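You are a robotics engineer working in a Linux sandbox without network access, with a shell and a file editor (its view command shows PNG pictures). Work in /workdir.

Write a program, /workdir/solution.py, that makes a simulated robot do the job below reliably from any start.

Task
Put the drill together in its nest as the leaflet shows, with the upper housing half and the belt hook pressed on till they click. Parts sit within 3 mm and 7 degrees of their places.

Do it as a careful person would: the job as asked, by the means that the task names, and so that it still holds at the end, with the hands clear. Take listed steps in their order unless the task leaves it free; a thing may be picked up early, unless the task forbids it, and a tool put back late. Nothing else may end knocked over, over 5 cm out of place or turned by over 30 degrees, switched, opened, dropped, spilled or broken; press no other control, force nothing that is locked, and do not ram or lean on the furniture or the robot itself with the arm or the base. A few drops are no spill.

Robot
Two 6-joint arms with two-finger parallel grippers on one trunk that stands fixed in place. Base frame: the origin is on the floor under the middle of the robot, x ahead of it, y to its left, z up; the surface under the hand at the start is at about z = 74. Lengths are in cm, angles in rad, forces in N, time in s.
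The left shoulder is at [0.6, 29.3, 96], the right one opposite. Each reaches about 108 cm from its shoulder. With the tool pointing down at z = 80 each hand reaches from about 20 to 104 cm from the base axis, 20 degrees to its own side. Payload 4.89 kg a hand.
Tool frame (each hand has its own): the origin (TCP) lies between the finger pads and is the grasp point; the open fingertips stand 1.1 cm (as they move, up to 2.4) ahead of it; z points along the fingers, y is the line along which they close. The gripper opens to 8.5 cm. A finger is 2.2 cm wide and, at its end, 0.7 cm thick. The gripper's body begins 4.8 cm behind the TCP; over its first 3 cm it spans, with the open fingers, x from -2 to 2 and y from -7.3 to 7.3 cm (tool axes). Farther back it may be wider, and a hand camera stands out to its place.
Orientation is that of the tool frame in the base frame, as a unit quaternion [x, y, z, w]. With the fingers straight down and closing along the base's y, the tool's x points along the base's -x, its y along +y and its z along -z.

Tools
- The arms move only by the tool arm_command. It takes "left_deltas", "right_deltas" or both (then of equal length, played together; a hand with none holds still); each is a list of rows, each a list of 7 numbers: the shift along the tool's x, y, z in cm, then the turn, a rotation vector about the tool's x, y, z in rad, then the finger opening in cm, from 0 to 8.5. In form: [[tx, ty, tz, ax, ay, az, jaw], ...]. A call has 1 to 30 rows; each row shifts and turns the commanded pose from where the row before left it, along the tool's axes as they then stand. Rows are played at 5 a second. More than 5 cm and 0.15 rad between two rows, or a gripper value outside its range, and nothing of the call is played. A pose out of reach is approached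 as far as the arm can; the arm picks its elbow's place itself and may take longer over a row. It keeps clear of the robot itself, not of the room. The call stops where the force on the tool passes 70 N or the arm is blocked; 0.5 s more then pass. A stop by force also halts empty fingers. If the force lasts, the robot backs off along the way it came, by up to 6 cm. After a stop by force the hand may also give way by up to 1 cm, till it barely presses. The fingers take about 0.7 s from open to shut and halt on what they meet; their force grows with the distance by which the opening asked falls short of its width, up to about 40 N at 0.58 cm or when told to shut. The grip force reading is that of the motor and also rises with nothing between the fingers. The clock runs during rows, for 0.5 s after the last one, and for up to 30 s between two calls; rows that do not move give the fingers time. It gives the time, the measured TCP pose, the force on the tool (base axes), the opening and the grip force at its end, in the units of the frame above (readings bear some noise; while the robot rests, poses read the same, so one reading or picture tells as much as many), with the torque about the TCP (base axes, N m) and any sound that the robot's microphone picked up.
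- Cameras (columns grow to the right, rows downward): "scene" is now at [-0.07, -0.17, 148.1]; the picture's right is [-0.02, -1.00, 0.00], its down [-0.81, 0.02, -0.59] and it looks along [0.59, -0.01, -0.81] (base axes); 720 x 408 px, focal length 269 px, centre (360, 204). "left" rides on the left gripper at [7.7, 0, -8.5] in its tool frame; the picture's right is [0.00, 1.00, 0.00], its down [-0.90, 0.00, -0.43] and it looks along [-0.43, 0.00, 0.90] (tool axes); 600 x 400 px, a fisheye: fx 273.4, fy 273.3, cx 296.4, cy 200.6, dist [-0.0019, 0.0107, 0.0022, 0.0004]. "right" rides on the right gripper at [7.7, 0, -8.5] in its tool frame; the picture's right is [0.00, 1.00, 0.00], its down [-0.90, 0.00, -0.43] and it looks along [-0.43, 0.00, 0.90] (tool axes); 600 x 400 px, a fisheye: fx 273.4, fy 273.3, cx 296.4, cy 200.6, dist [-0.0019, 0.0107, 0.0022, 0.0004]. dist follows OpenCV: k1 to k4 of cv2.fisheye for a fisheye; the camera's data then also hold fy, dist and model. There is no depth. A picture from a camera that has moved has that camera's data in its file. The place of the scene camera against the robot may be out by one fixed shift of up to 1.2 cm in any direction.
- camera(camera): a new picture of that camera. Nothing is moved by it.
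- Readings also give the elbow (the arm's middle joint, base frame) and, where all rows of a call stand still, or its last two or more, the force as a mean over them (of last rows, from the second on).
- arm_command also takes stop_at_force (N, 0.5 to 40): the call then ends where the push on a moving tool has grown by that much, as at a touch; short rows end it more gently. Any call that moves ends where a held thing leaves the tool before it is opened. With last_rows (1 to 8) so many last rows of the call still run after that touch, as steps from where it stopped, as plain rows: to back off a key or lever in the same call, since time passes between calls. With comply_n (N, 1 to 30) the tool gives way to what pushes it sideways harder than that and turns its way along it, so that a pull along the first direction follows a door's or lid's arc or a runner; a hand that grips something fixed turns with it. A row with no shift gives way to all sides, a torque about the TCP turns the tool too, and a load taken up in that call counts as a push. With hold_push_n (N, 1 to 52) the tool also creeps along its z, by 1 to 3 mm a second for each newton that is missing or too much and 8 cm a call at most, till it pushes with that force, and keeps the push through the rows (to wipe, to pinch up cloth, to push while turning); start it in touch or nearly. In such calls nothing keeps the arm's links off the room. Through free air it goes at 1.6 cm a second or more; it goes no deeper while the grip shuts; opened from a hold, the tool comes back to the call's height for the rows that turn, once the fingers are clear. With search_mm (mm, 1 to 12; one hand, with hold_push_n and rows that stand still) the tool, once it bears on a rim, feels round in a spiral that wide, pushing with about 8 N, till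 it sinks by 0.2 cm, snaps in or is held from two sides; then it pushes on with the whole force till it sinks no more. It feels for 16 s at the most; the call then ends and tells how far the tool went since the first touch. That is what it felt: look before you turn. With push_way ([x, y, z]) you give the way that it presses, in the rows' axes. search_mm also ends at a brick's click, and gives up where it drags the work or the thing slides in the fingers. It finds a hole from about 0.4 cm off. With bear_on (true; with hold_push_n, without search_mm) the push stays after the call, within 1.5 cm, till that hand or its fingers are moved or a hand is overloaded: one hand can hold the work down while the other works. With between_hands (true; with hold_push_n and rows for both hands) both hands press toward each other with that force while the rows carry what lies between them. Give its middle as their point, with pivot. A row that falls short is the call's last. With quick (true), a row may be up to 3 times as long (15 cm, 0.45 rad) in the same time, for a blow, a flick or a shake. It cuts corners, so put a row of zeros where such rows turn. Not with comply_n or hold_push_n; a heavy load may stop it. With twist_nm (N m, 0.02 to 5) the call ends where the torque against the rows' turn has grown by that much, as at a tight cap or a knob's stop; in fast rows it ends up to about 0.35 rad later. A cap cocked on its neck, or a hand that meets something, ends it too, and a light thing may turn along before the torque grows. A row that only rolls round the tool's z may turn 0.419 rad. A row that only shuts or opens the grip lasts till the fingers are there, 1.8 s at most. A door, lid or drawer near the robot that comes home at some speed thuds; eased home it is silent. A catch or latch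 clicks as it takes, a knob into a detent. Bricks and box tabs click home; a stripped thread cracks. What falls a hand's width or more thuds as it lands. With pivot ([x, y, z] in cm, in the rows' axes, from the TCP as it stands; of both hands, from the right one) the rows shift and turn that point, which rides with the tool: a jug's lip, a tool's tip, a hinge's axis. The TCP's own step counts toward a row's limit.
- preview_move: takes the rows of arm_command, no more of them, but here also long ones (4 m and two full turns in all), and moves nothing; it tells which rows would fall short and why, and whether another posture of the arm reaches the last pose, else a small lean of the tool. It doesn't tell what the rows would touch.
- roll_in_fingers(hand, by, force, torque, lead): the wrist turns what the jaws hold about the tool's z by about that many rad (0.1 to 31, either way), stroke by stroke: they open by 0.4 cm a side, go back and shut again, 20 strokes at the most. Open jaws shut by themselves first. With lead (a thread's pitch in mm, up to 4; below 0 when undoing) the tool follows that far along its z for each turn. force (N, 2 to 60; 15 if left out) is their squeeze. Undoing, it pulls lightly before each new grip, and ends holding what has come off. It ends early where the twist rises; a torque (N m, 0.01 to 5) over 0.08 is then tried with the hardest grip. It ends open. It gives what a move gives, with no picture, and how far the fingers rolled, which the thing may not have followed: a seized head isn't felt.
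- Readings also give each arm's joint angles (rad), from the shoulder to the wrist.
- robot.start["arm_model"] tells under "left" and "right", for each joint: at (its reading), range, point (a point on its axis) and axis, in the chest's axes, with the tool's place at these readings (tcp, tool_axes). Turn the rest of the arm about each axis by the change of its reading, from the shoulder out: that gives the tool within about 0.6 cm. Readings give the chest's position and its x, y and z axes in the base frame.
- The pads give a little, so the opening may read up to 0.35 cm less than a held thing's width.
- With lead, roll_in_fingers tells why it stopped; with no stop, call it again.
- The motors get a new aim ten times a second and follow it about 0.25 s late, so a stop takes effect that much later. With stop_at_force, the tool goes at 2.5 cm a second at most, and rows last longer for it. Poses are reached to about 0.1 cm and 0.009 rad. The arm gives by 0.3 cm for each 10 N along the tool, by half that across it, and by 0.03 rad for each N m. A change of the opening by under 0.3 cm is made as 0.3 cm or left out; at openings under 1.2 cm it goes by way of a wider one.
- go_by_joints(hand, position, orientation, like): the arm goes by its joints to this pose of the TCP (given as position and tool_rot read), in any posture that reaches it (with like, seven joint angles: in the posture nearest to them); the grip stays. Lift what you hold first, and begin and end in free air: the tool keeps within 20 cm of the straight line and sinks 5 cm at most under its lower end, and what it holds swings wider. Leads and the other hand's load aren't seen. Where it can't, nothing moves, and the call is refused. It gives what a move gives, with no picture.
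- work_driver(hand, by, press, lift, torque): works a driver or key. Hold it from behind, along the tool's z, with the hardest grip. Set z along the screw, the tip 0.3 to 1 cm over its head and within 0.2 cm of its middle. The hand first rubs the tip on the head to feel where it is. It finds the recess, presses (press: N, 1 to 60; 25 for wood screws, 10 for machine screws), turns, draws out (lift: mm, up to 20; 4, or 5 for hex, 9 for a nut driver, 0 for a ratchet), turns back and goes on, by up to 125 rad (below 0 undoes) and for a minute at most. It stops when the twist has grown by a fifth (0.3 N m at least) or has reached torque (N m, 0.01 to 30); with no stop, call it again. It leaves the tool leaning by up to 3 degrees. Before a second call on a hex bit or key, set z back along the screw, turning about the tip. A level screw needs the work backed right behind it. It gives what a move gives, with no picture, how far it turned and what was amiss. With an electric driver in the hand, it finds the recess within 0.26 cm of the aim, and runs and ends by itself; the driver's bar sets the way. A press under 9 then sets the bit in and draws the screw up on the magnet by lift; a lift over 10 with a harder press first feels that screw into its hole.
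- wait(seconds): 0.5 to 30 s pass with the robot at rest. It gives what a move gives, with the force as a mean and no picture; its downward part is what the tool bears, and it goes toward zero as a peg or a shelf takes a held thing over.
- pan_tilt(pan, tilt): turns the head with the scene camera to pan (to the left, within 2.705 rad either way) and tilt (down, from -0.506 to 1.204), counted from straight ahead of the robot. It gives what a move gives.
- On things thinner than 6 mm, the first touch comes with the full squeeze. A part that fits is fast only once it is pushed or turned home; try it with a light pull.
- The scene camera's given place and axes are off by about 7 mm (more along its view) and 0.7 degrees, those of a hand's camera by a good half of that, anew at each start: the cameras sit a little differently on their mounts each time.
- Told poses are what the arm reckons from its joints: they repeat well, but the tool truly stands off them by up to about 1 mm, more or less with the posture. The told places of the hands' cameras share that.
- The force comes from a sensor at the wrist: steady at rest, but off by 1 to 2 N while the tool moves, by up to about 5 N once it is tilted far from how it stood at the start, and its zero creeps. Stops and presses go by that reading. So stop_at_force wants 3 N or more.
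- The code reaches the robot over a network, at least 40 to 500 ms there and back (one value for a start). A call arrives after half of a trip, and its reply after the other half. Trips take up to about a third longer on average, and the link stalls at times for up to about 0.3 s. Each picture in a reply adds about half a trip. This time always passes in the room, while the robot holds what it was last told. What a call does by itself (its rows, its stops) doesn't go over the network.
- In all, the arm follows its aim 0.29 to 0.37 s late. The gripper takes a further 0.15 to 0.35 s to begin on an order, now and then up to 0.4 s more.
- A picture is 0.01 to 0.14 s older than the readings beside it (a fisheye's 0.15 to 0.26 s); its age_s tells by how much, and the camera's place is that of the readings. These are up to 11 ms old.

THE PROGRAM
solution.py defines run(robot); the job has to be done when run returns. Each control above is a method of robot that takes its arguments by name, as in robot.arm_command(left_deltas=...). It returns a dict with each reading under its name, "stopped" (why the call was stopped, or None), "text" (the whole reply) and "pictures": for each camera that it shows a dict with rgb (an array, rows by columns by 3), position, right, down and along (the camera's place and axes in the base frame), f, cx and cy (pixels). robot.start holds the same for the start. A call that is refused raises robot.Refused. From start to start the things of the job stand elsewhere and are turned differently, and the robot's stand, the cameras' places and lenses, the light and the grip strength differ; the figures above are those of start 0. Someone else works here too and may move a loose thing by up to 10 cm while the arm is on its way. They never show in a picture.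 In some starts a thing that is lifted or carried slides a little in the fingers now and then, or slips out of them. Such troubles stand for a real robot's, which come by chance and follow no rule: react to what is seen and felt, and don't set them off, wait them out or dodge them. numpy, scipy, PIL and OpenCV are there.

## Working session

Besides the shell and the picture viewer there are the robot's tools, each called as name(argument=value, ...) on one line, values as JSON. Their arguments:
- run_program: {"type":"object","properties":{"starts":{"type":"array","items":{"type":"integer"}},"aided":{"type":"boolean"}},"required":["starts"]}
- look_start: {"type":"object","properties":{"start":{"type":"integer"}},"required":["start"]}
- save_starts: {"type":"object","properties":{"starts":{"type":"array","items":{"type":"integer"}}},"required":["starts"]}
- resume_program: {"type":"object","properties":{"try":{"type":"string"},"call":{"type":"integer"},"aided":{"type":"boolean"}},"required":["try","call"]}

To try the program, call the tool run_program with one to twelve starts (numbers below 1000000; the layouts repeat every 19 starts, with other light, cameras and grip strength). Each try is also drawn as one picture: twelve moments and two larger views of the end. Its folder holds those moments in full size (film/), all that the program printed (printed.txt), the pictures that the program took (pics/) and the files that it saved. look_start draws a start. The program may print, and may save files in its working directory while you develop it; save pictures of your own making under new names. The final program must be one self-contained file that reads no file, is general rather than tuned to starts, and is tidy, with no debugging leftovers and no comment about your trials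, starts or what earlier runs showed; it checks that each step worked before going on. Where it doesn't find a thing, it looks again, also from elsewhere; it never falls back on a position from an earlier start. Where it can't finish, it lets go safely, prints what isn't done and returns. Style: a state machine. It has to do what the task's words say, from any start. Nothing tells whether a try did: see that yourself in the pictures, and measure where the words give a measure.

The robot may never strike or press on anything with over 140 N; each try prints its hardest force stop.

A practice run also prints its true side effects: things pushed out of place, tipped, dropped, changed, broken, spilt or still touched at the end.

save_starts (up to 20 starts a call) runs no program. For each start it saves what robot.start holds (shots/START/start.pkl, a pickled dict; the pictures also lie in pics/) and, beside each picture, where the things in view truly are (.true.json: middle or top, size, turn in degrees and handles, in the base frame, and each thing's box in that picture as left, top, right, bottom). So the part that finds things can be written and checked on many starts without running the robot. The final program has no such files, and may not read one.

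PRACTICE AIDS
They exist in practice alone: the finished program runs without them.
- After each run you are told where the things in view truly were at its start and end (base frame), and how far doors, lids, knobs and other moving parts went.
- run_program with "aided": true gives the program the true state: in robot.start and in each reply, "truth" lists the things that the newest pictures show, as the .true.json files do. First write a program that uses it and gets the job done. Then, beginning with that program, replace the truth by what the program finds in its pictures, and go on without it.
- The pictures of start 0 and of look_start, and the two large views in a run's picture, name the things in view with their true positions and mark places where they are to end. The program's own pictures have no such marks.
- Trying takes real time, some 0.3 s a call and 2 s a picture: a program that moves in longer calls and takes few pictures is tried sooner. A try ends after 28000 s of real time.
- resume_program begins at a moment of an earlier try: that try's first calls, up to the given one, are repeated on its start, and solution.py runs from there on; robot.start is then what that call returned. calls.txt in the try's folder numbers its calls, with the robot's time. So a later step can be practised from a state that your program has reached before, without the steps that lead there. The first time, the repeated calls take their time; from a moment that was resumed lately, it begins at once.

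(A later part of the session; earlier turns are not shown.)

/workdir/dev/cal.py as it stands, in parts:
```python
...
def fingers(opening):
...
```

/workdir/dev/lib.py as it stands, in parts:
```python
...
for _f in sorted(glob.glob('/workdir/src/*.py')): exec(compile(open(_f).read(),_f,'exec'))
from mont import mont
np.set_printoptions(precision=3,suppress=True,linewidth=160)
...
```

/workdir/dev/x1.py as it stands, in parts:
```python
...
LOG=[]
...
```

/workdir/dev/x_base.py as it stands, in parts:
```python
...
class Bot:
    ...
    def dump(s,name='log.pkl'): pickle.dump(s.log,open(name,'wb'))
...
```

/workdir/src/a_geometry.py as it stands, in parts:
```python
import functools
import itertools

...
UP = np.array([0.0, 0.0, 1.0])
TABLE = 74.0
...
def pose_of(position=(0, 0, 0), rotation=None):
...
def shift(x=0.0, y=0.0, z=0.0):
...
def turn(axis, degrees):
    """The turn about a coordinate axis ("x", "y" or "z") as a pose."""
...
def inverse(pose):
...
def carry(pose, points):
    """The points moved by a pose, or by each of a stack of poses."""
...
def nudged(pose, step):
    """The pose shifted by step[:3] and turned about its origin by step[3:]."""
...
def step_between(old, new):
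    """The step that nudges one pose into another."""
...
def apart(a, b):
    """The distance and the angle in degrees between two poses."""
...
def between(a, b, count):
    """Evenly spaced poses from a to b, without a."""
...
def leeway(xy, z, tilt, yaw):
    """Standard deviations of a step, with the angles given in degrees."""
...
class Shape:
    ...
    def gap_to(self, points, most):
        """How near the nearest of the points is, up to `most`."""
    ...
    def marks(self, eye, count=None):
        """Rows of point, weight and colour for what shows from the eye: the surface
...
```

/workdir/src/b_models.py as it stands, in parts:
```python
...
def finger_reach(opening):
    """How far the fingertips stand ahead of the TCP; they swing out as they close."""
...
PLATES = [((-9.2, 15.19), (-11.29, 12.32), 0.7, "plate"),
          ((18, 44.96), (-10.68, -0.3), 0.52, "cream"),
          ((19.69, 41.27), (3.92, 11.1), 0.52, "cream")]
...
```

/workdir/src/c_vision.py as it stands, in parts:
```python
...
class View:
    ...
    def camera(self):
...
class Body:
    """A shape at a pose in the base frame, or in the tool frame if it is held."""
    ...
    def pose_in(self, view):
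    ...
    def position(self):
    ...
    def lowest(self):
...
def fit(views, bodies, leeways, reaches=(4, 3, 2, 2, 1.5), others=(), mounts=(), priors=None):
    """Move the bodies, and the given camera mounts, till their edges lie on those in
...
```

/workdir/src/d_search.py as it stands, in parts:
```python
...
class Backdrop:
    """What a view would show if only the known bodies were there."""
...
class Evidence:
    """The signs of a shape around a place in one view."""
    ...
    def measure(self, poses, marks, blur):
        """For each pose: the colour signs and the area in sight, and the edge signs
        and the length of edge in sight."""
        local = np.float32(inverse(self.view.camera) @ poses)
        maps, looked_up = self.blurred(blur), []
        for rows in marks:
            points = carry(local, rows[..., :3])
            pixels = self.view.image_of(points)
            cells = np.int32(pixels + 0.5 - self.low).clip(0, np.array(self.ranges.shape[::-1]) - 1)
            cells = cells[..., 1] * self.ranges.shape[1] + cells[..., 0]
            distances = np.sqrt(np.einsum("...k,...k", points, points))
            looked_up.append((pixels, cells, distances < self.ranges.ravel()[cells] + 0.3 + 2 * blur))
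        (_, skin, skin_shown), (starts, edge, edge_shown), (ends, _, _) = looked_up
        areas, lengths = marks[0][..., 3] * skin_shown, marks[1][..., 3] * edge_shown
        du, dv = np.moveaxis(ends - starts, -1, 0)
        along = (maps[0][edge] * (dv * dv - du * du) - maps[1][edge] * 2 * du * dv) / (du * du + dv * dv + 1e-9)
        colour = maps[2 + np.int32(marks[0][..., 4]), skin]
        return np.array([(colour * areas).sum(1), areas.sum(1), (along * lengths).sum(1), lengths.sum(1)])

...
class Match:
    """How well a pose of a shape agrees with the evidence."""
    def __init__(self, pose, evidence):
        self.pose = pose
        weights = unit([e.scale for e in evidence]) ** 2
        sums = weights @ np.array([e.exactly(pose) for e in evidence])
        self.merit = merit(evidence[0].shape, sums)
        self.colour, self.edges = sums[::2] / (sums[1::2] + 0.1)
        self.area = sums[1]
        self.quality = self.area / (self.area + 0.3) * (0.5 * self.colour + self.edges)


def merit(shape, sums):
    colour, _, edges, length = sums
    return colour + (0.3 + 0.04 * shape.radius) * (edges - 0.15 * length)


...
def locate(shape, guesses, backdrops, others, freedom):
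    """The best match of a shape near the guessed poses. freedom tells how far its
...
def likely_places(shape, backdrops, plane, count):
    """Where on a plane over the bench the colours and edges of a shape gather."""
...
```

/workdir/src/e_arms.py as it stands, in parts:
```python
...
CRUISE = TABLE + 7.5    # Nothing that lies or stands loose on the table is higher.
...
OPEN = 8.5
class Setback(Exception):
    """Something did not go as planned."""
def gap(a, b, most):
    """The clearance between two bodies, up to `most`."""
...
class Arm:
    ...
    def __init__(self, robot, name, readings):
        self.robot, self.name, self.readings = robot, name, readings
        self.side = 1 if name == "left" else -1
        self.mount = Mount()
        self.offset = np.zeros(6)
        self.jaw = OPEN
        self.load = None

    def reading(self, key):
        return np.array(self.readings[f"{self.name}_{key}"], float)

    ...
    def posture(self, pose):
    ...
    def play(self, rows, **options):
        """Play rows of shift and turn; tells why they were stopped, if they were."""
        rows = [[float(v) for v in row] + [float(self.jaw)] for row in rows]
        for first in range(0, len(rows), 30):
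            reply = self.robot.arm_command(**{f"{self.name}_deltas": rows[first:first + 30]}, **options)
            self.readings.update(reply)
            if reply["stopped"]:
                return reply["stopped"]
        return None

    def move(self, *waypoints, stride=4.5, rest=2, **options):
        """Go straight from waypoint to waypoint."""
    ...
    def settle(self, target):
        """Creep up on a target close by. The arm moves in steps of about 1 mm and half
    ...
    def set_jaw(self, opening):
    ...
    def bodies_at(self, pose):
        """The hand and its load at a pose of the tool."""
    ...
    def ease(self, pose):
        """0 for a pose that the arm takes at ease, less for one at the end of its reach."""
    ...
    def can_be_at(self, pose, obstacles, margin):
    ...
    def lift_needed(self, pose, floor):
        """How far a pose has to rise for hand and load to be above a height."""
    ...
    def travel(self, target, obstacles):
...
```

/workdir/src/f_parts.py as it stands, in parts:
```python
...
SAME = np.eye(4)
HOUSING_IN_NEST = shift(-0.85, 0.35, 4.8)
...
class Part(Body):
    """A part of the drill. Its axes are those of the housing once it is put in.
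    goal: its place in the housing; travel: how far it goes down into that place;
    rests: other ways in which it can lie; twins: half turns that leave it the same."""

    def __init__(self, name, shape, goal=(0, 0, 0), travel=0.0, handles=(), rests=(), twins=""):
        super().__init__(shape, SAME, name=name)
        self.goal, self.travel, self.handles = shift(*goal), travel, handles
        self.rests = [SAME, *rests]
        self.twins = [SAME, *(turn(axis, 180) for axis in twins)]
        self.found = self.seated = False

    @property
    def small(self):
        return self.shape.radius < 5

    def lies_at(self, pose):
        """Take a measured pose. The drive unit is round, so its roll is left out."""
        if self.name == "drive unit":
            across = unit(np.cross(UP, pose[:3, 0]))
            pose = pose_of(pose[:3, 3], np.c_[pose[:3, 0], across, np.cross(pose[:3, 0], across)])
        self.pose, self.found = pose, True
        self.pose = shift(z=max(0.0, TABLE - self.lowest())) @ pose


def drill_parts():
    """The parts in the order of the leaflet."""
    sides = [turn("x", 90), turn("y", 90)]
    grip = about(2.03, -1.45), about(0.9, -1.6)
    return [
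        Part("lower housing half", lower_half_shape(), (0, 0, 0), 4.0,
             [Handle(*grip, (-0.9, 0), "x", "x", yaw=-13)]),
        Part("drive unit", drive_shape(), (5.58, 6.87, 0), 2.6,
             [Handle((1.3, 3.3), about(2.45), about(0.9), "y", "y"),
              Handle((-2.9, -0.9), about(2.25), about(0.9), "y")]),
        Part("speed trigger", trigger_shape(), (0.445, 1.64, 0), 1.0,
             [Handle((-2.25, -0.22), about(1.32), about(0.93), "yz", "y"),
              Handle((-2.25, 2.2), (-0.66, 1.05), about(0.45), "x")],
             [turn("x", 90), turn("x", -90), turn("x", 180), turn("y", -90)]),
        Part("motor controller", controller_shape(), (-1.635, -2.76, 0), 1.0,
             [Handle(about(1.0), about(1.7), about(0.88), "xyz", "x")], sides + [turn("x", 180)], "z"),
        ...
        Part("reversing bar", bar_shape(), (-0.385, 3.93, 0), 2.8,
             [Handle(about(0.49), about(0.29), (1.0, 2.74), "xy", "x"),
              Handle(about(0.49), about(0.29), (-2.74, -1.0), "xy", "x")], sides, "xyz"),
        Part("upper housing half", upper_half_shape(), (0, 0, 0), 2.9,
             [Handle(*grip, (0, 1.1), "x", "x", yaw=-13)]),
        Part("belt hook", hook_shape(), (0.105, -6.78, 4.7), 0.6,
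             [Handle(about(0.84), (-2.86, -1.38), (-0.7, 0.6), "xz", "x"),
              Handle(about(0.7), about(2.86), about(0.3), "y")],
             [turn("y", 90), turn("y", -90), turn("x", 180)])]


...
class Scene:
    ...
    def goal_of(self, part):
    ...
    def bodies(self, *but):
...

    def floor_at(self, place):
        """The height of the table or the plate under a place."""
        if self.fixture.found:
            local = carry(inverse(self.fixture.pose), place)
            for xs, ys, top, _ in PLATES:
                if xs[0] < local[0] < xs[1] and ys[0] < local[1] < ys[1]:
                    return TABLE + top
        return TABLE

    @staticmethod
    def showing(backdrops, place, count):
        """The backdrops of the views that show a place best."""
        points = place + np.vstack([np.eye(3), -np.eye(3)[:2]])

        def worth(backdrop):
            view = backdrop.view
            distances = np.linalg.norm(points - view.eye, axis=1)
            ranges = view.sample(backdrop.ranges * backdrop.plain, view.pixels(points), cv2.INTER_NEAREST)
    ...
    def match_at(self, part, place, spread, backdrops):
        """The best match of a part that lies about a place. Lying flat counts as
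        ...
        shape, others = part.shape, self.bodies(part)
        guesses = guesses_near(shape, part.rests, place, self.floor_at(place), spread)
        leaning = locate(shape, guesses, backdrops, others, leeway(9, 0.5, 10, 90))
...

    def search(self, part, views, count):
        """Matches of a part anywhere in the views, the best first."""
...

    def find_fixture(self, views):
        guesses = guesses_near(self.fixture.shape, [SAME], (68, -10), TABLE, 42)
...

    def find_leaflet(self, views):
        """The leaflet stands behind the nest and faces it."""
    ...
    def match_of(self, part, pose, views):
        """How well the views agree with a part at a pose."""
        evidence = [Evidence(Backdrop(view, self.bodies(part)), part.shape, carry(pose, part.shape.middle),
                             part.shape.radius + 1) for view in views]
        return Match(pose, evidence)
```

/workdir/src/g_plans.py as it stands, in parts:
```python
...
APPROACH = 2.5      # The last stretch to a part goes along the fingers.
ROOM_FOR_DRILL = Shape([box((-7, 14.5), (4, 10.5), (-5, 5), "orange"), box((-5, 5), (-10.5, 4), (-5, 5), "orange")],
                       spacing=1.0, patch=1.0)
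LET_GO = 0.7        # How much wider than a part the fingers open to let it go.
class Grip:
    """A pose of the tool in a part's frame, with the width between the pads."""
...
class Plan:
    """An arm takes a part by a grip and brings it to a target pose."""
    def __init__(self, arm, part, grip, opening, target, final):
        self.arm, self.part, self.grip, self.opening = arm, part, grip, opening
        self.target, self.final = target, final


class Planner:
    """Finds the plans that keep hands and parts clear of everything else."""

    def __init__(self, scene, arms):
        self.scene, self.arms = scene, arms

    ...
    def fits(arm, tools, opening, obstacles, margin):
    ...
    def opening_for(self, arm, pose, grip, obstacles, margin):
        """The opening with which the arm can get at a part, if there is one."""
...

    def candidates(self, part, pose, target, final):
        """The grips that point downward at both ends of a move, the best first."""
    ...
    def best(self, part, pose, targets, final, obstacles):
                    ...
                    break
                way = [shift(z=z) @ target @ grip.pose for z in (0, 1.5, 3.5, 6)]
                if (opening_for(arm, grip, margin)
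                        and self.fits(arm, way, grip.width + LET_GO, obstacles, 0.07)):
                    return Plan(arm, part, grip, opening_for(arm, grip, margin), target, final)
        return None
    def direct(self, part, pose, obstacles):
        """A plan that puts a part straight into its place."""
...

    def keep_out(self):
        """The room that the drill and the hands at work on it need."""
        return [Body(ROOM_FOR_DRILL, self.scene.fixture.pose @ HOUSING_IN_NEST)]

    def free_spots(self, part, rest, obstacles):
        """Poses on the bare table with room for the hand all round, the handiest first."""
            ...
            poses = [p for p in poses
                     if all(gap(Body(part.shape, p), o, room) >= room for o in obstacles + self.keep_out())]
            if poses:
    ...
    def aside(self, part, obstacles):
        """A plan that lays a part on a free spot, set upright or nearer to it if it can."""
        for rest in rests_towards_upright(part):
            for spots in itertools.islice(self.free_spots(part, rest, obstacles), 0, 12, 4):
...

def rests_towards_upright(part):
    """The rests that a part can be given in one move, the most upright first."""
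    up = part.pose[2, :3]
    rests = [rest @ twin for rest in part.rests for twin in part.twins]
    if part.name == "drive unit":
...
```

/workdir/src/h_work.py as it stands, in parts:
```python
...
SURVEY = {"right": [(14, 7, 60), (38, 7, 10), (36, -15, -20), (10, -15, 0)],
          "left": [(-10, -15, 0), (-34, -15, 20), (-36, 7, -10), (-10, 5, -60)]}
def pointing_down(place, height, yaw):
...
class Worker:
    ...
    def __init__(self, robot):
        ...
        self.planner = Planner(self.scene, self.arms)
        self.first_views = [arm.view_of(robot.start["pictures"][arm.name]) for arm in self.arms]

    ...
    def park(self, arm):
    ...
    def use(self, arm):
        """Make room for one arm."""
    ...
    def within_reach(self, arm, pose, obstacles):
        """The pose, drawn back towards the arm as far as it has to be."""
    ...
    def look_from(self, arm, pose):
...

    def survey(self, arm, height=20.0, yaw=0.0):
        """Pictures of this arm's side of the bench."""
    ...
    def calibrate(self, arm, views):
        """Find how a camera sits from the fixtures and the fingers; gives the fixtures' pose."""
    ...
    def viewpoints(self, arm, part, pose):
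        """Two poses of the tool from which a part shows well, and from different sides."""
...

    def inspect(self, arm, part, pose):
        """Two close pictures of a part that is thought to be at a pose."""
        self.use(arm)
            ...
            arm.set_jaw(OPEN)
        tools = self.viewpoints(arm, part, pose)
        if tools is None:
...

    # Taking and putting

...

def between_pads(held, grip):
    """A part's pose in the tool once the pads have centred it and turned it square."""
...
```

View /workdir/v/a.png

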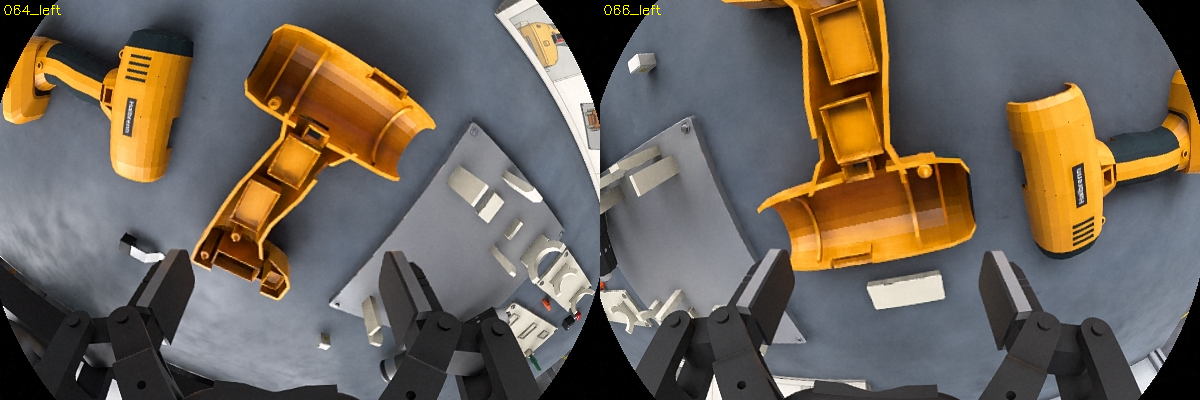

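```bash
cd /workdir
python - <<'E'
s=open('src/f_parts.py').read()
a=s.index("    def floor_at("); b=s.index("    @staticmethod\n    def showing")
s=s[:a]+'''    def loose(self, *but):
        return [p for p in self.parts if p.found and not p.seated and p not in but]

    def floor_at(self, part, place):
        """The height of the table, the plate or the housing under a place."""
        if self.lower.found and part is not self.lower and part.small:
            local = carry(inverse(self.lower.pose), place) * (1, 1, 0) - 0.5 * UP
            if self.lower.shape.gap_to(local[None], 1) < 0:
                return self.lower.position[2] - 0.6
        local = carry(inverse(self.fixture.pose), place)
        for xs, ys, top, _ in PLATES:
            if xs[0] < local[0] < xs[1] and ys[0] < local[1] < ys[1]:
                return TABLE + top
        return TABLE

'''+s[b:]
s=s.replace("self.floor_at(place)","self.floor_at(part, place)")
a=s.index("    def search(self"); b=s.index("    def find_fixture")
s=s[:a]+'''    def backdrops(self, part, views):
        return [Backdrop(view, self.bodies(part)) for view in views]

    def search(self, part, views):
        """Matches of a part anywhere in the views, the best first."""
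        backdrops = self.backdrops(part, views)
        size = part.shape.high - part.shape.low
        plane = shift(z=min(size.min() / 2, 2) + 0.6) @ self.fixture.pose
        places = likely_places(part.shape, backdrops, plane, 8 if part.small else 3)
        if part.last_seen is not None:
            floor = self.floor_at(part, part.last_seen)
            if floor > TABLE + 1:
                places += likely_places(part.shape, backdrops, shift(z=floor - TABLE - 0.6) @ plane, 4)
        matches = [self.match_at(part, place, 0.4 + 0.17 * size.max(), best)
                   for place in places if (best := self.showing(backdrops, place, 3))]
        return sorted((m for m in matches if m.quality > 0.15), key=lambda match: -match.merit)

    def review(self, views, *but):
        """Give up for lost the loose parts that the views do not show where they were."""
        for part in self.loose(*but):
            near = [view for view in views if np.linalg.norm(view.eye - part.middle) < 32]
            if near:
                match = self.match_of(part, part.pose, near)
                if match.share > 0.5 and match.quality < 0:
                    part.lost(part.middle)

'''+s[b:]
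s=s.replace('''        self.found = self.seated = False
''','''        self.found = self.seated = False
        self.last_seen = None
        self.tries = 0

    def lost(self, place):
        self.found, self.seated, self.last_seen = False, False, place
''')
s=s.replace('''        evidence = [Evidence(Backdrop(view, self.bodies(part)), part.shape, carry(pose, part.shape.middle),
                             part.shape.radius + 1) for view in views]
        return Match(pose, evidence)''','''        middle = carry(pose, part.shape.middle)
        return Match(pose, [Evidence(backdrop, part.shape, middle, part.shape.radius + 1)
                            for backdrop in self.backdrops(part, views)])''')
open('src/f_parts.py','w').write(s)
s=open('src/d_search.py').read()
s=s.replace('''        return np.array([(colour * areas).sum(1), areas.sum(1), (along * lengths).sum(1), lengths.sum(1)])''','''        sums = colour * areas, areas, along * lengths, lengths, marks[0][..., 3]
        return np.array([s.sum(-1) for s in sums])''').replace('''in sight, and the edge signs
        and the length of edge in sight."""''','''in sight, the edge signs and
        the length of edge in sight, and the whole area."""''')
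s=s.replace('''        self.colour, self.edges = sums[::2] / (sums[1::2] + 0.1)
        self.area = sums[1]
        self.quality = self.area / (self.area + 0.3) * (0.5 * self.colour + self.edges)
''','''        colour, area, edges, length, whole = sums
        self.share = area / (whole + 0.01)
        self.quality = 0.5 * colour / (area + 0.3) + edges / (length + 1)
''').replace("colour, _, edges, length = sums","colour, _, edges, length, _ = sums")
open('src/d_search.py','w').write(s)

s=open('src/g_plans.py').read()
s=s.replace('''def rests_towards_upright(part):
    """The rests that a part can be given in one move, the most upright first."""
    up = part.pose[2, :3]
''','''def rests_towards_upright(part, pose):
    """The rests that a part can be given in one move, the most upright first."""
    up = pose[2, :3]
''').replace("rests_towards_upright(part):","rests_towards_upright(part, part.pose):")
s=s.replace('''                way = [shift(z=z) @ target @ grip.pose for z in (0, 1.5, 3.5, 6)]
                if (opening_for(arm, grip, margin)
                        and self.fits(arm, way, grip.width + LET_GO, obstacles, 0.07)):
''','''                if opening_for(arm, grip, margin) and self.can_put(arm, target @ grip.pose, grip, obstacles, 0.07):
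''')
s=s.replace('''    def candidates(self''','''    def can_put(self, arm, tool, grip, obstacles, margin):
        way = [shift(z=z) @ tool for z in (0, 1.5, 3.5, 6)]
        return self.fits(arm, way, grip.width + LET_GO, obstacles, margin)

    def candidates(self''')
s=s.replace('''    def keep_out(self):
        """The room that the drill and the hands at work on it need."""
        return [Body(ROOM_FOR_DRILL, self.scene.fixture.pose @ HOUSING_IN_NEST)]
''','''    def room_for_drill(self):
        return Body(ROOM_FOR_DRILL, self.scene.fixture.pose @ HOUSING_IN_NEST)
''').replace("obstacles + self.keep_out()","[*obstacles, self.room_for_drill()]")
s=s.replace('''

def rests_towards''','''
    def for_part(self, part, final, obstacles):
        return (final and self.direct(part, part.pose, obstacles)) or self.aside(part, obstacles)

    def blocker(self, part, final):
        """The loose part without which there would be a plan for this one."""
        near = sorted(self.scene.loose(part), key=lambda other: gap(part, other, 8))
        return next((other for other in near if gap(part, other, 8) < 8
                     and self.for_part(part, final, self.scene.bodies(part, other))), None)

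    def spot_for_load(self, plan):
        """A free spot on which an arm can lay down what it holds."""
        arm, obstacles = plan.arm, self.scene.bodies()
        for rest in rests_towards_upright(plan.part, arm.pose @ arm.load.pose):
            for spots in itertools.islice(self.free_spots(plan.part, rest, obstacles), 8):
                for spot in sorted(spots, key=lambda s: -arm.ease(s @ inverse(arm.load.pose))):
                    if self.can_put(arm, spot @ inverse(arm.load.pose), plan.grip, obstacles, 0.02):
                        return spot
        return None


def rests_towards''')
open('src/g_plans.py','w').write(s)

s=open('src/e_arms.py').read()
s=s.replace('''            self.readings.update(reply)
''','''            self.readings.update(reply)
            self.heard += reply["text"]
''').replace('''        self.load = None

    def reading''','''        self.load = None
        self.heard = ""

    def reading''')
open('src/e_arms.py','w').write(s)

s=open('src/h_work.py').read()
a=s.index("    # Taking and putting"); b=s.index("def between_pads")
s=s[:a]+'''    def measure(self, part, views):
        """Take a part's pose from close views of it; tells whether they show it."""
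        scene = self.scene
        match = scene.match_at(part, part.middle, 0.8, scene.backdrops(part, views))
        note("measure", part, match.pose, quality=match.quality, share=match.share)
        if match.quality < 0.42:
            return False
        part.lies_at(match.pose)
        return True

    def nearest_arm(self, place):
        return max(self.arms, key=lambda arm: arm.side * place[1])

    # Taking

    def still_there(self, plan, views):
        """Go above a part and look at it once more."""
        arm, part = plan.arm, plan.part
        before = part.pose @ plan.grip.pose @ shift(z=-APPROACH)
        view = self.look_from(arm, shift(z=arm.lift_needed(before, CRUISE)) @ before)
        self.scene.review([view], part)
        seen = Body(part.shape, part.pose)
        fit([view], [seen], [leeway(0.3, 0.01, 0.1, 4)], (6, 4, 3, 2, 1.5), self.scene.bodies(part))
        distance, angle = apart(seen.pose, part.pose)
        match = self.scene.match_of(part, seen.pose, [view])
        note("relook", part, seen.pose, distance=distance, angle=angle, quality=match.quality, share=match.share)
        if match.share < 0.25:
            return True
        if match.quality < 0.3 or distance > 0.35 or angle > 6:
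            return False
        part.lies_at(seen.pose)
        return True

    def grasp(self, plan):
        """Go down to a part, close the fingers on it and lift it."""
        arm, part, grip = plan.arm, plan.part, plan.grip
        tool = part.pose @ grip.pose
        before = tool @ shift(z=-APPROACH)
        arm.set_jaw(plan.opening)
        if arm.move(before, stride=1.0, stop_at_force=10):
            raise Setback(f"the hand met something above the {part.name}")
        arm.settle(before)
        arm.move(tool @ inverse(before) @ arm.pose, stride=0.45, stop_at_force=6)
        if apart(arm.pose, tool)[0] > 0.3:
            raise Setback(f"the fingers did not get down to the {part.name}")
        held = inverse(arm.pose) @ part.pose
        arm.set_jaw(grip.width - 0.9)
        note("grasp", part, part.pose, miss=(inverse(tool) @ arm.pose)[:3, 3], width=arm.width, want=grip.width, force=arm.reading("grasp_force"))
        if not self.holds(plan):
            raise Setback(f"the fingers did not close on the {part.name}")
        arm.load = Body(part.shape, between_pads(held, grip), held=True)
        part.lost(part.middle)
        if (arm.move(shift(z=3) @ arm.pose, stride=0.8, rest=0)
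                or arm.move(shift(z=arm.lift_needed(arm.pose, CRUISE)) @ arm.pose, stride=2.0)):
            raise Setback(f"the {part.name} did not come up")

    @staticmethod
    def holds(plan):
        return -0.5 < plan.arm.width - plan.grip.width < 0.25 and plan.arm.reading("grasp_force") > 8

    def measure_load(self, plan, view):
        """See how the part sits in the fingers. It may have slid or turned between them."""
        arm, part, scene = plan.arm, plan.part, self.scene
        if not self.holds(plan):
            raise Setback(f"the {part.name} has slipped out")
        load, expected = arm.load, arm.load.pose
        fit([view], [load], [np.r_[0.15, 0.02, 0.02, np.radians([0.4, 3, 0.4])]], (5, 4, 3, 2, 1.5), scene.bodies())
        match = scene.match_of(part, load.pose_in(view), [view])
        pinch = inverse(expected) @ shift(z=finger_reach(arm.width) - 0.4)
        reach = 1.0 if part.small else 1.5
        slides = np.arange(-reach, reach + 0.01, reach / 5)
        guesses = np.array([view.tool @ shift(x, 0, z) @ expected @ pinch @ turn("y", angle) @ inverse(pinch)
                            for x in slides for z in slides for angle in range(-30, 31, 5)])
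        found = locate(part.shape, guesses, scene.backdrops(part, [view]), scene.bodies(), leeway(0.08, 0.08, 1.5, 1.5))
        slid = Body(part.shape, between_pads(inverse(view.tool) @ found.pose, plan.grip), held=True)
        fit([view], [slid], [np.r_[0.3, 0.02, 0.3, np.radians([0.4, 5, 0.4])]], (3, 2, 1.5), scene.bodies())
        other = scene.match_of(part, slid.pose_in(view), [view])
        moved = np.linalg.norm(((load.pose - expected) @ pinch)[:3, 3])
        note("in hand", part, load.pose_in(view), moved=((load.pose - expected) @ pinch)[:3, 3], turned=np.degrees(step_between(expected, load.pose)[4]), quality=match.quality, share=match.share,
             free=((slid.pose - expected) @ pinch)[:3, 3], freeturn=np.degrees(step_between(expected, slid.pose)[4]), q2=other.quality, views=[view])
        if other.quality > match.quality + (0.1 if moved < 0.2 else -0.03):
            load.pose, match = slid.pose, other
        if match.quality < 0.25:
            raise Setback(f"the {part.name} sits in the fingers in a way that cannot be made out")

    # Putting

    def lower_onto(self, plan, height):
        """Bring the load to a height over its target, then down till it touches.
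        Gives how far short of the target it stays."""
        arm = plan.arm
        entry = shift(z=height) @ plan.tool_at_target()
        if arm.move(entry, stride=0.6, stop_at_force=8):
            return plan.height_left()
        arm.settle(entry)
        note("entry", plan.part, arm.pose @ arm.load.pose, miss=step_between(entry, arm.pose)[:3], save=True)
        stopped = arm.move(shift(z=-height - 0.35) @ arm.pose, stride=0.2, stop_at_force=6)
        note("touch", plan.part, arm.pose @ arm.load.pose, left=plan.height_left(), stopped=bool(stopped), force=arm.force)
        return plan.height_left()

    def let_go(self, plan):
        arm = plan.arm
        plan.part.lies_at(arm.pose @ arm.load.pose)
        arm.load = None
        arm.set_jaw(plan.grip.width + LET_GO)
        self.withdraw(arm)

    @staticmethod
    def withdraw(arm):
        """Back out along the fingers, then rise."""
        back = arm.pose @ shift(z=-APPROACH)
        arm.move(back, stride=0.7, rest=0)
        arm.move(shift(z=max(3.0, arm.lift_needed(back, CRUISE))) @ back, stride=2.0)

    def aim(self, plan):
        """Carry the load over its place, and measure both from there."""
        arm, part, scene = plan.arm, plan.part, self.scene
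        base = scene.fixture if part is scene.lower else scene.lower
        hover = shift(z=part.travel + 2) @ plan.tool_at_target()
        asides = [shift(*hover[:3, 3] + 3 * UP) @ turn("z", yaw) @ pose_of(rotation=hover[:3, :3]) for yaw in (55, -55)]
        asides = [pose for pose in asides if arm.can_be_at(pose, scene.bodies(), 1.2)
                  and abs(arm.posture(pose).roll - arm.posture(hover).roll) < 90]
        views = [self.look_from(arm, pose) for pose in sorted(asides, key=lambda p: apart(p, arm.pose)[1])[:1] + [hover]]
        self.measure_load(plan, views[-1])
        scene.review(views)
        others = scene.bodies(base) + [arm.load]
        seen = Body(base.shape, base.pose)
        fit(views, [seen], [leeway(0.2, 0.03, 0.2, 0.5)], (5, 4, 3, 2, 1.5), others)
        first = seen.pose
        fit(views[-1:], [seen], [leeway(0.1, 0.003, 0.03, 0.2)], (2, 1.5, 1.5), others)
        note("base", base, seen.pose, both=step_between(base.pose, first)[:3], last=step_between(first, seen.pose)[:3], views=views)
        plan.target = seen.pose @ inverse(base.pose) @ plan.target
        return views

    def feel_in(self, plan):
        """Feel round for the pocket with the load."""
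        arm = plan.arm
        arm.play([np.zeros(6)] * 2, hold_push_n=10, search_mm=3, push_way=[float(v) for v in -arm.pose[2, :3]])
        note("search", plan.part, arm.pose @ arm.load.pose, off=step_between(plan.target, arm.pose @ arm.load.pose)[:3], text=True)


'''+s[b:]
s=s.replace("    def still_there(self, plan, views):","    def still_there(self, plan):")
open('src/h_work.py','w').write(s)
s=open('src/g_plans.py').read()
s=s.replace('''        self.target, self.final = target, final
''','''        self.target, self.final = target, final

    def tool_at_target(self):
        return self.target @ inverse(self.arm.load.pose)

    def height_left(self):
        return self.arm.pose[2, 3] - self.tool_at_target()[2, 3]
''')
open('src/g_plans.py','w').write(s)
s=open('src/a_geometry.py').read().replace("import functools\n","import enum\nimport functools\n"); open('src/a_geometry.py','w').write(s)
E
cat > src/i_job.py <<'E'
# ----------------------------------------------------------------------------
# The job, as a state machine.
# ----------------------------------------------------------------------------

State = enum.Enum("State", "FIND_BENCH SURVEY CHOOSE SEARCH INSPECT TAKE SET_ASIDE PUT_IN "
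                           "PRESS CHECK RECOVER FINISH DONE")

SEARCH_ORDER = (0, 8, 1, 4, 6, 2, 7, 9, 3, 5)   # The plainest parts first.
MOST_TRIES = 10
MOST_SETBACKS = 25


class Job(Worker):
    """Each state is a method of the same name that gives the next state."""

    def __init__(self, robot):
        super().__init__(robot)
        self.part = self.plan = None
        self.final = False
        self.setbacks = 0

    def run(self, state=State.FIND_BENCH):
        while state is not State.DONE:
            try:
                state = getattr(self, state.name.lower())()
            except (Setback, self.robot.Refused) as setback:
                print(f"{state.name}: {setback}")
                self.setbacks += 1
                if state is State.FINISH:
                    break
                state = State.RECOVER if self.setbacks < MOST_SETBACKS else State.FINISH
        self.report()

    def find_bench(self):
        """Find the nest and the leaflet, from higher up if the first pictures do not do."""
        scene, views = self.scene, list(self.first_views)
        for x, y in ((50, 20), (50, 35), (56, 12), (None, None)):
            fixture = scene.find_fixture(views)
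            if fixture.quality > 0.4:
                scene.fixture.lies_at(fixture.pose)
                leaflet = scene.find_leaflet(views)
                if leaflet.quality > 0.5 and leaflet.share > 0.15:
                    scene.leaflet.lies_at(leaflet.pose)
                    return State.SURVEY
            if x is not None:
                views += [self.look_from(arm, pointing_down((x, y * arm.side), 108, 0)) for arm in self.arms]
        return State.FINISH

    def survey(self):
        """Look over the bench, calibrate both cameras on the way, and find the parts."""
        scene, views, poses = self.scene, [], []
        for arm, first in zip(self.arms, self.first_views):
            own = [first] + self.look_over_bench(arm)
            poses.append(self.calibrate(arm, own))
            views += own
        scene.fixture.pose = between(*poses, 2)[0]
        scene.fixture.pose[2, 3] = TABLE
        for arm, pose in zip(self.arms, poses):
            arm.mount.bias += scene.fixture.position - pose[:3, 3]
        scene.leaflet.lies_at(scene.find_leaflet(views).pose)
        for part in (scene.parts[i] for i in SEARCH_ORDER):
            matches = scene.search(part, views)
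            if matches:
                note("survey", part, matches[0].pose, quality=matches[0].quality, merits=np.array([m.merit for m in matches[:2]]))
            if matches and matches[0].quality > 0.4:
                part.lies_at(matches[0].pose)
            elif matches:
                part.lost(carry(matches[0].pose, part.shape.middle))
        return State.CHOOSE

    def choose(self):
        """Pick the part to deal with next: a missing one, one in the way, or the next step's."""
        scene = self.scene
        step = next((p for p in scene.parts if not p.seated), None)
        if step is None:
            return State.FINISH
        missing = [scene.parts[i] for i in SEARCH_ORDER if not scene.parts[i].found]
        in_the_way = [p for p in scene.loose(step) if gap(p, self.planner.room_for_drill(), 1.0) < 1.0]
        self.part = (missing + in_the_way + [step])[0]
        self.final = self.part is step
        self.part.tries += 1
        note("choose", self.part, None, save=True)
        if self.part.tries > MOST_TRIES:
            return State.FINISH
        return State.SEARCH if missing else State.INSPECT

    def search(self):
        """Look for a part round where it was last seen, then all over the bench."""
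        part = self.part
        rounds = [lambda: self.look_round(part.last_seen)] if part.last_seen is not None else []
        rounds += [lambda yaw=yaw: [view for arm in self.arms for view in self.look_over_bench(arm, 23, yaw)]
                   for yaw in (35, -35)]
        for look in rounds:
            views = look()
            self.scene.review(views)
            for match in self.scene.search(part, views)[:3]:
                part.lies_at(match.pose)
                if self.measure(part, self.look_closely(self.nearest_arm(part.middle), part)):
                    return State.CHOOSE
                part.found = False
        print(f"The {part.name} is nowhere to be seen.")
        return State.FINISH

    def inspect(self):
        """Measure the part and its neighbours from close by, and plan the move."""
        part, scene = self.part, self.scene
        plan = self.planner.for_part(part, self.final, scene.bodies(part))
        views = self.look_closely(plan.arm if plan else self.nearest_arm(part.middle), part)
        scene.review(views, part)
        if not self.measure(part, views):
            part.lost(part.middle)
            return State.CHOOSE
        for other in scene.loose(part):
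            if other.small and gap(part, other, 4) < 4:
                self.measure(other, views)
        if not all(p.found for p in scene.parts):
            return State.CHOOSE
        self.plan = self.planner.for_part(part, self.final, scene.bodies(part))
        if self.plan:
            return State.TAKE
        self.part, self.final = self.planner.blocker(part, self.final), False
        if self.part is None or self.part.tries > MOST_TRIES:
            raise Setback(f"there is no way to take the {part.name}")
        self.part.tries += 1
        return State.INSPECT

    def take(self):
        plan = self.plan
        if not self.still_there(plan):
            plan.part.lost(plan.part.middle)
        if not all(p.found for p in self.scene.parts):
            return State.CHOOSE
        self.grasp(plan)
        self.measure_load(plan, plan.arm.look())
        return State.PUT_IN if plan.final else State.SET_ASIDE

    def set_aside(self):
        """Lay the load on its free spot."""
        plan = self.plan
        view = self.look_from(plan.arm, shift(z=4) @ plan.tool_at_target())
        self.measure_load(plan, view)
        self.make_sure_of_room(plan, [view])
        if self.lower_onto(plan, 0.6) > 0.6:
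            raise Setback(f"something is under the {plan.part.name}")
        self.let_go(plan)
        return State.CHOOSE

    def put_in(self):
        """Lower the load into its place, feeling for it if it catches on a rim."""
        plan, part = self.plan, self.plan.part
        for _ in range(2):
            self.make_sure_of_room(plan, self.aim(plan))
            if self.lower_onto(plan, part.travel + 0.3) > part.proud + 0.2:
                self.feel_in(plan)
            if plan.height_left() < part.proud + 0.2:
                self.let_go(plan)
                part.seated = True
                return State.PRESS if part.proud else State.CHECK
            plan.arm.move(shift(z=part.travel + 1) @ plan.arm.pose, stride=0.8)
        raise Setback(f"the {part.name} does not go in")

    def press(self):
        return State.CHECK

    def check(self):
        """See whether the part sits in its place."""
        part, scene = self.part, self.scene
        views = self.look_closely(self.plan.arm, part)
        distance, angle, quality = self.measure_seat(part, views)
        scene.review(views)
        if quality < 0.25:
            part.lost(part.middle)
        elif distance > 0.22 or angle > 5:
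            part.seated = False
        print(f"{part.name}: {'in place' if part.seated else 'not in place'}, "
              f"{10 * distance:.1f} mm and {angle:.1f} degrees off")
        return State.CHOOSE

    def recover(self):
        """Get the hands clear, and lay down what is still held."""
        if not self.scene.leaflet.found:
            return State.FIND_BENCH
        if self.plan is None:
            return State.CHOOSE if any(p.found for p in self.scene.parts) else State.SURVEY
        plan, arm = self.plan, self.plan.arm
        if arm.load and self.holds(plan):
            arm.move(shift(z=max(2.0, arm.lift_needed(arm.pose, CRUISE))) @ arm.pose, stride=1.0)
            plan.target, plan.final = self.planner.spot_for_load(plan), False
            if plan.target is None:
                raise Setback(f"there is no spot for the {plan.part.name}")
            arm.travel(shift(z=4) @ plan.tool_at_target(), self.scene.bodies())
            self.lower_onto(plan, 2.0)
            self.let_go(plan)
            return State.CHOOSE
        if arm.load:
            plan.part.lost(arm.pose[:3, 3])
            arm.load = None
        if arm.lift_needed(arm.pose, CRUISE + 2) > 0:
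            arm.set_jaw(max(plan.opening, arm.width))
            self.withdraw(arm)
        return State.CHOOSE

    def finish(self):
        """Let go of anything held, at the height of what is under it, and get the hands clear."""
        for arm in self.arms:
            if arm.load:
                arm.move(shift(z=TABLE - arm.bodies_at(arm.pose)[1].lowest()) @ arm.pose, stride=0.4, stop_at_force=5)
                self.let_go(self.plan)
            self.park(arm)
        return State.DONE

    def report(self):
        left = [part.name for part in self.scene.parts if not part.seated]
        print(f"Not done: {', '.join(left)}." if left else "The drill is put together.")


def run(robot):
    Job(robot).run()
E
python - <<'E'
s=open('/workdir/src/h_work.py').read()
s=s.replace("def survey(self, arm,","def look_over_bench(self, arm,")
s=s.replace('''    def inspect(self, arm, part, pose):
        """Two close pictures of a part that is thought to be at a pose."""''','''    def look_round(self, place):
        """Two pictures of the surroundings of a place."""
        arm = self.nearest_arm(place)
        self.use(arm)
        if arm.jaw < OPEN:
            arm.set_jaw(OPEN)
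        pan = arm.posture(pointing_down(place, TABLE + 16, 0)).pan
        poses = [self.within_reach(arm, pointing_down(place, TABLE + 16, pan + yaw), self.scene.bodies())
                 for yaw in (-60, 60)]
        return [self.look_from(arm, pose) for pose in poses if pose is not None]

    def look_closely(self, arm, part):
        """Two close pictures of a part."""''').replace("self.viewpoints(arm, part, pose)","self.viewpoints(arm, part, part.pose)")
s=s.replace('''    def feel_in(self''','''    def make_sure_of_room(self, plan, views):
        """Check that nothing has come to lie where the load and the hand have to go."""
        scene, arm = self.scene, plan.arm
        scene.review(views)
        for part in scene.parts:
            if not part.found and part is not plan.part:
                for match in scene.search(part, views)[:1]:
                    if match.quality > 0.55 and match.share > 0.5:
                        part.lies_at(match.pose)
        if (any(gap(Body(plan.part.shape, plan.target), other, 0.3) < 0.3 for other in scene.loose())
                or not self.planner.can_put(arm, plan.tool_at_target(), plan.grip, scene.bodies(), -0.15)):
            raise Setback(f"there is no room to put the {plan.part.name} down")

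    def measure_seat(self, part, views):
        """How far a part is from its place, in cm and degrees, and how well it was seen."""
        scene = self.scene
        if part is not scene.lower and not scene.upper.seated:
            fit(views, [scene.lower], [leeway(0.1, 0.03, 0.2, 0.4)], (3, 2, 1.5), scene.bodies(scene.lower))
        guesses = np.array([nudged(part.pose, np.r_[offset, 0, 0, 0])
                            for offset in itertools.product((-0.3, 0, 0.3), repeat=3)])
        near = Body(part.shape, part.pose)
        fit(views, [near], [leeway(0.15, 0.1, 2, 2)], (4, 3, 2, 2, 1.5), scene.bodies(part))
        match = scene.match_of(part, near.pose, views)
        other = locate(part.shape, guesses, scene.backdrops(part, views), scene.bodies(part), leeway(0.5, 0.5, 8, 8))
        first = match.quality
        if other.quality > match.quality + 0.08:
            match = other
        part.lies_at(match.pose)
        distance, angle = min((apart(part.pose @ twin, scene.goal_of(part)) for twin in part.twins),
                              key=lambda off: off[1])
        note("seat", part, part.pose, off=(inverse(scene.goal_of(part)) @ part.pose)[:3, 3], angle=angle, q=first, q2=other.quality, views=views)
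        return distance, angle, match.quality

    def feel_in(self''')
s=s.replace('''        self.measure_load(plan, views[-1])
        scene.review(views)
''','''        self.measure_load(plan, views[-1])
''')
open('/workdir/src/h_work.py','w').write(s)
s=open('/workdir/src/f_parts.py').read()
s=s.replace('''handles=(), rests=(), twins=""):''','''handles=(), rests=(), twins="", proud=0.0):''').replace('''        self.rests = [SAME, *rests]''','''        self.proud = proud
        self.rests = [SAME, *rests]''')
s=s.replace('''"x", "x", yaw=-13)]),
        Part("belt hook"''','''"x", "x", yaw=-13)], proud=0.3),
        Part("belt hook"''').replace('''turn("y", -90), turn("x", 180)])]''','''turn("y", -90), turn("x", 180)], proud=0.3)]''')
s=s.replace('''half turns that leave it the same."""''','''half turns that leave it the same;
    proud: how far it may stand above its place until it is pressed home."""''')
open('/workdir/src/f_parts.py','w').write(s)
s=open('/workdir/dev/lib.py').read()
s=s.replace("from mont import mont","def note(*a,**k): pass\nfrom mont import mont")
open('/workdir/dev/lib.py','w').write(s)
E
cat > dev/spy.py <<'E'
import pickle, os, re, time
np.set_printoptions(precision=2,suppress=True,linewidth=170)
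class Spy:
    def __init__(s,r,n=0): s.r=r; s.start=r.start; s.Refused=r.Refused; s.T={}; s.n=n; s.last=r.start; s.keys=set(r.start)
    def __getattr__(s,k):
        def f(**a):
            s.n+=1; rep=getattr(s.r,k)(**a)
            if k!='camera': s.last=rep
            for t in rep.get('truth') or []: s.T[t['name']]=t
            new={q:rep[q] for q in rep if q not in s.keys and q not in('truth','stopped','text') and not q.startswith(('left_','right_'))}
            if new: out('   NEW',s.n,str(new)[:300])
            if rep.get('stopped') and 'as much as was asked' not in rep['stopped']: out('   STOP',s.n,rep['stopped'][:200])
            return rep
        return f
TRACE=open('trace.txt','w'); LOG=[]; J=[None]
def out(*a): print(*a,file=TRACE,flush=True)
_print=print
def print(*a,**k):
    _print(*a,**k)
    if 'file' not in k: _print('##',*a,file=TRACE,flush=True)
def state(w):
    p=w.plan; P=w.scene.parts
    return dict(m=[(a.mount.pose,a.mount.bias,a.offset,a.jaw,a.load and a.load.pose) for a in w.arms],b=[(b.pose,b.found,b.seated,b.last_seen) for b in [w.scene.fixture,w.scene.leaflet]+P],
      plan=p and (w.arms.index(p.arm),P.index(p.part),p.grip.pose,p.grip.width,p.opening,p.target,p.final),part=w.part and P.index(w.part),final=w.final,n=w.robot.n)
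def restore(w,d):
    P=w.scene.parts
    if d['plan']:
        a,p,g,wd,o,t,f=d['plan']; w.plan=Plan(w.arms[a],P[p],Grip(g,wd,0,f),o,t,f)
    for a,(p,b,o,j,l) in zip(w.arms,d['m']):
        a.mount.pose,a.mount.bias,a.offset,a.jaw=p,b,o,j
        if l is not None: a.load=Body(w.plan.part.shape,l,True)
    for b,(p,f,s,l) in zip([w.scene.fixture,w.scene.leaflet]+P,d['b']): b.pose,b.found,b.seated,b.last_seen=p,f,s,l
    w.part=None if d['part'] is None else P[d['part']]; w.final=d['final']
def note(tag,part,pose,save=False,views=None,text=False,**k):
    w=J[0]; s=f"{w.robot.n:3} {tag} {(part.name or '').replace('housing ','').split()[-2:][0][:7]}"
    for a,b in k.items(): s+=f' {a}='+(f'{b:.2f}' if isinstance(b,(float,np.floating)) or getattr(b,'ndim',1)==0 else str(b))
    t=w.robot.T.get(part.name)
    if t and pose is not None and tag not in('entry','touch','search','grasp'): s+=f" | e-t{carry(pose,part.shape.middle)-t['centre']} t{t['tilt']}"
    if text: s+=' | '+' '.join(l for l in w.robot.last['text'].split('\n') if not re.match(r'(left_|right_|time|chest|head|truth)',l))[:400]
    out(s)
    if save: pickle.dump(state(w),open(f'state_{w.robot.n}.pkl','wb'))
    if views:
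        LOG.append(dict(tag=tag,n=w.robot.n,name=part.name,pose=pose,state=state(w),truth=dict(w.robot.T),views=[dict(rgb=v.rgb,reading=v.reading,hand=[a.mount for a in w.arms].index(v.mount),opening=v.opening,focal=v.focal,centre=v.centre,distortion=v.distortion) for v in views]))
        pickle.dump(LOG[-1],open('views.pkl','ab'))
def start(robot,resume=None):
    d=resume and pickle.load(open(resume,'rb'))
    if d:
        st=dict(robot.start); st['pictures']={h:robot.camera(camera=h)['pictures'][h] for h in('left','right')}
    spy=Spy(robot,d['n']+2 if d else 0)
    if d: spy.start=st
    w=J[0]=Job(spy)
    if d: restore(w,d)
    return w
def run(robot): start(robot).run()
E
cat > dev/x2.py <<'E'
def run(robot):
    w=start(robot)
    w.press=lambda: State.DONE
    w.run()
E
python dev/build.py dev/spy.py dev/x2.py; python -c "
import sys; sys.path.insert(0,'dev'); import lib"
```

```text
(no output)
```

run_program(starts=[0], aided=true)

```text
start 0: the program ran to its end; ended at 369 s after 108 calls; force stops 0; side effects: none; picture: runs/014_start0/film.png
truly, at the start (base frame, cm): lower housing half middle [59.4, 13.0, 76.3], turned -90.0 degrees; drive unit middle [49.8, -16.3, 77.2], turned -21.0 degrees; speed trigger middle [62.7, -53.9, 74.9], turned -33.0 degrees; motor controller middle [43.0, -45.5, 74.9], turned 87.0 degrees; terminal block middle [45.0, -37.9, 75.4], turned -113.0 degrees; lamp module middle [65.2, -15.5, 75.7], turned 62.0 degrees; gear selector middle [62.1, -34.9, 74.9], turned -101.0 degrees; reversing bar middle [51.5, -48.5, 77.4], turned -90.0 degrees; upper housing half middle [57.6, 33.5, 76.3], turned -169.0 degrees; belt hook middle [43.9, 22.6, 74.7], turned -178.0 degrees
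truly, at the end (base frame, cm): lower housing half middle [59.8, -6.3, 78.7], turned -91.0 degrees; drive unit middle [49.8, -16.3, 77.2], turned -21.0 degrees; speed trigger middle [62.7, -53.9, 74.9], turned -33.0 degrees; motor controller middle [43.0, -45.5, 74.9], turned 87.0 degrees; terminal block middle [45.0, -37.9, 75.4], turned -113.0 degrees; lamp module middle [42.5, -1.0, 74.9], turned 0.0 degrees; gear selector middle [62.1, -34.9, 74.9], turned -101.0 degrees; reversing bar middle [51.5, -48.5, 77.4], turned -90.0 degrees; upper housing half middle [57.6, 33.5, 76.3], turned -169.0 degrees; belt hook middle [43.9, 22.6, 74.7], turned -178.0 degrees
PUT_IN: the lower housing half does not go in
RECOVER: the left arm has no free way
RECOVER: the left arm has no free way
RECOVER: the left arm has no free way
RECOVER: the left arm has no free way
RECOVER: the left arm has no free way
RECOVER: the left arm has no free way
RECOVER: the left arm has no free way
RECOVER: the left arm has no free way
RECOVER: the left arm has no free way
RECOVER: the left arm has no free way
RECOVER: the left arm has no free way
RECOVER: the left arm has no free way
RECOVER: the left arm has no free way
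RECOVER: the left arm has no free way
RECOVER: the left arm has no free way
RECOVER: the left arm has no free way
RECOVER: the left arm has no free way
RECOVER: the left arm has no free way
RECOVER: the left arm has no free way
RECOVER: the left arm has no free way
RECOVER: the left arm has no free way
RECOVER: the left arm has no free way
RECOVER: the left arm has no free way
RECOVER: the left arm has no free way
Not done: lower housing half, drive unit, speed trigger, motor controller, terminal block, lamp module, gear selector, reversing bar, upper housing half, belt hook.
```

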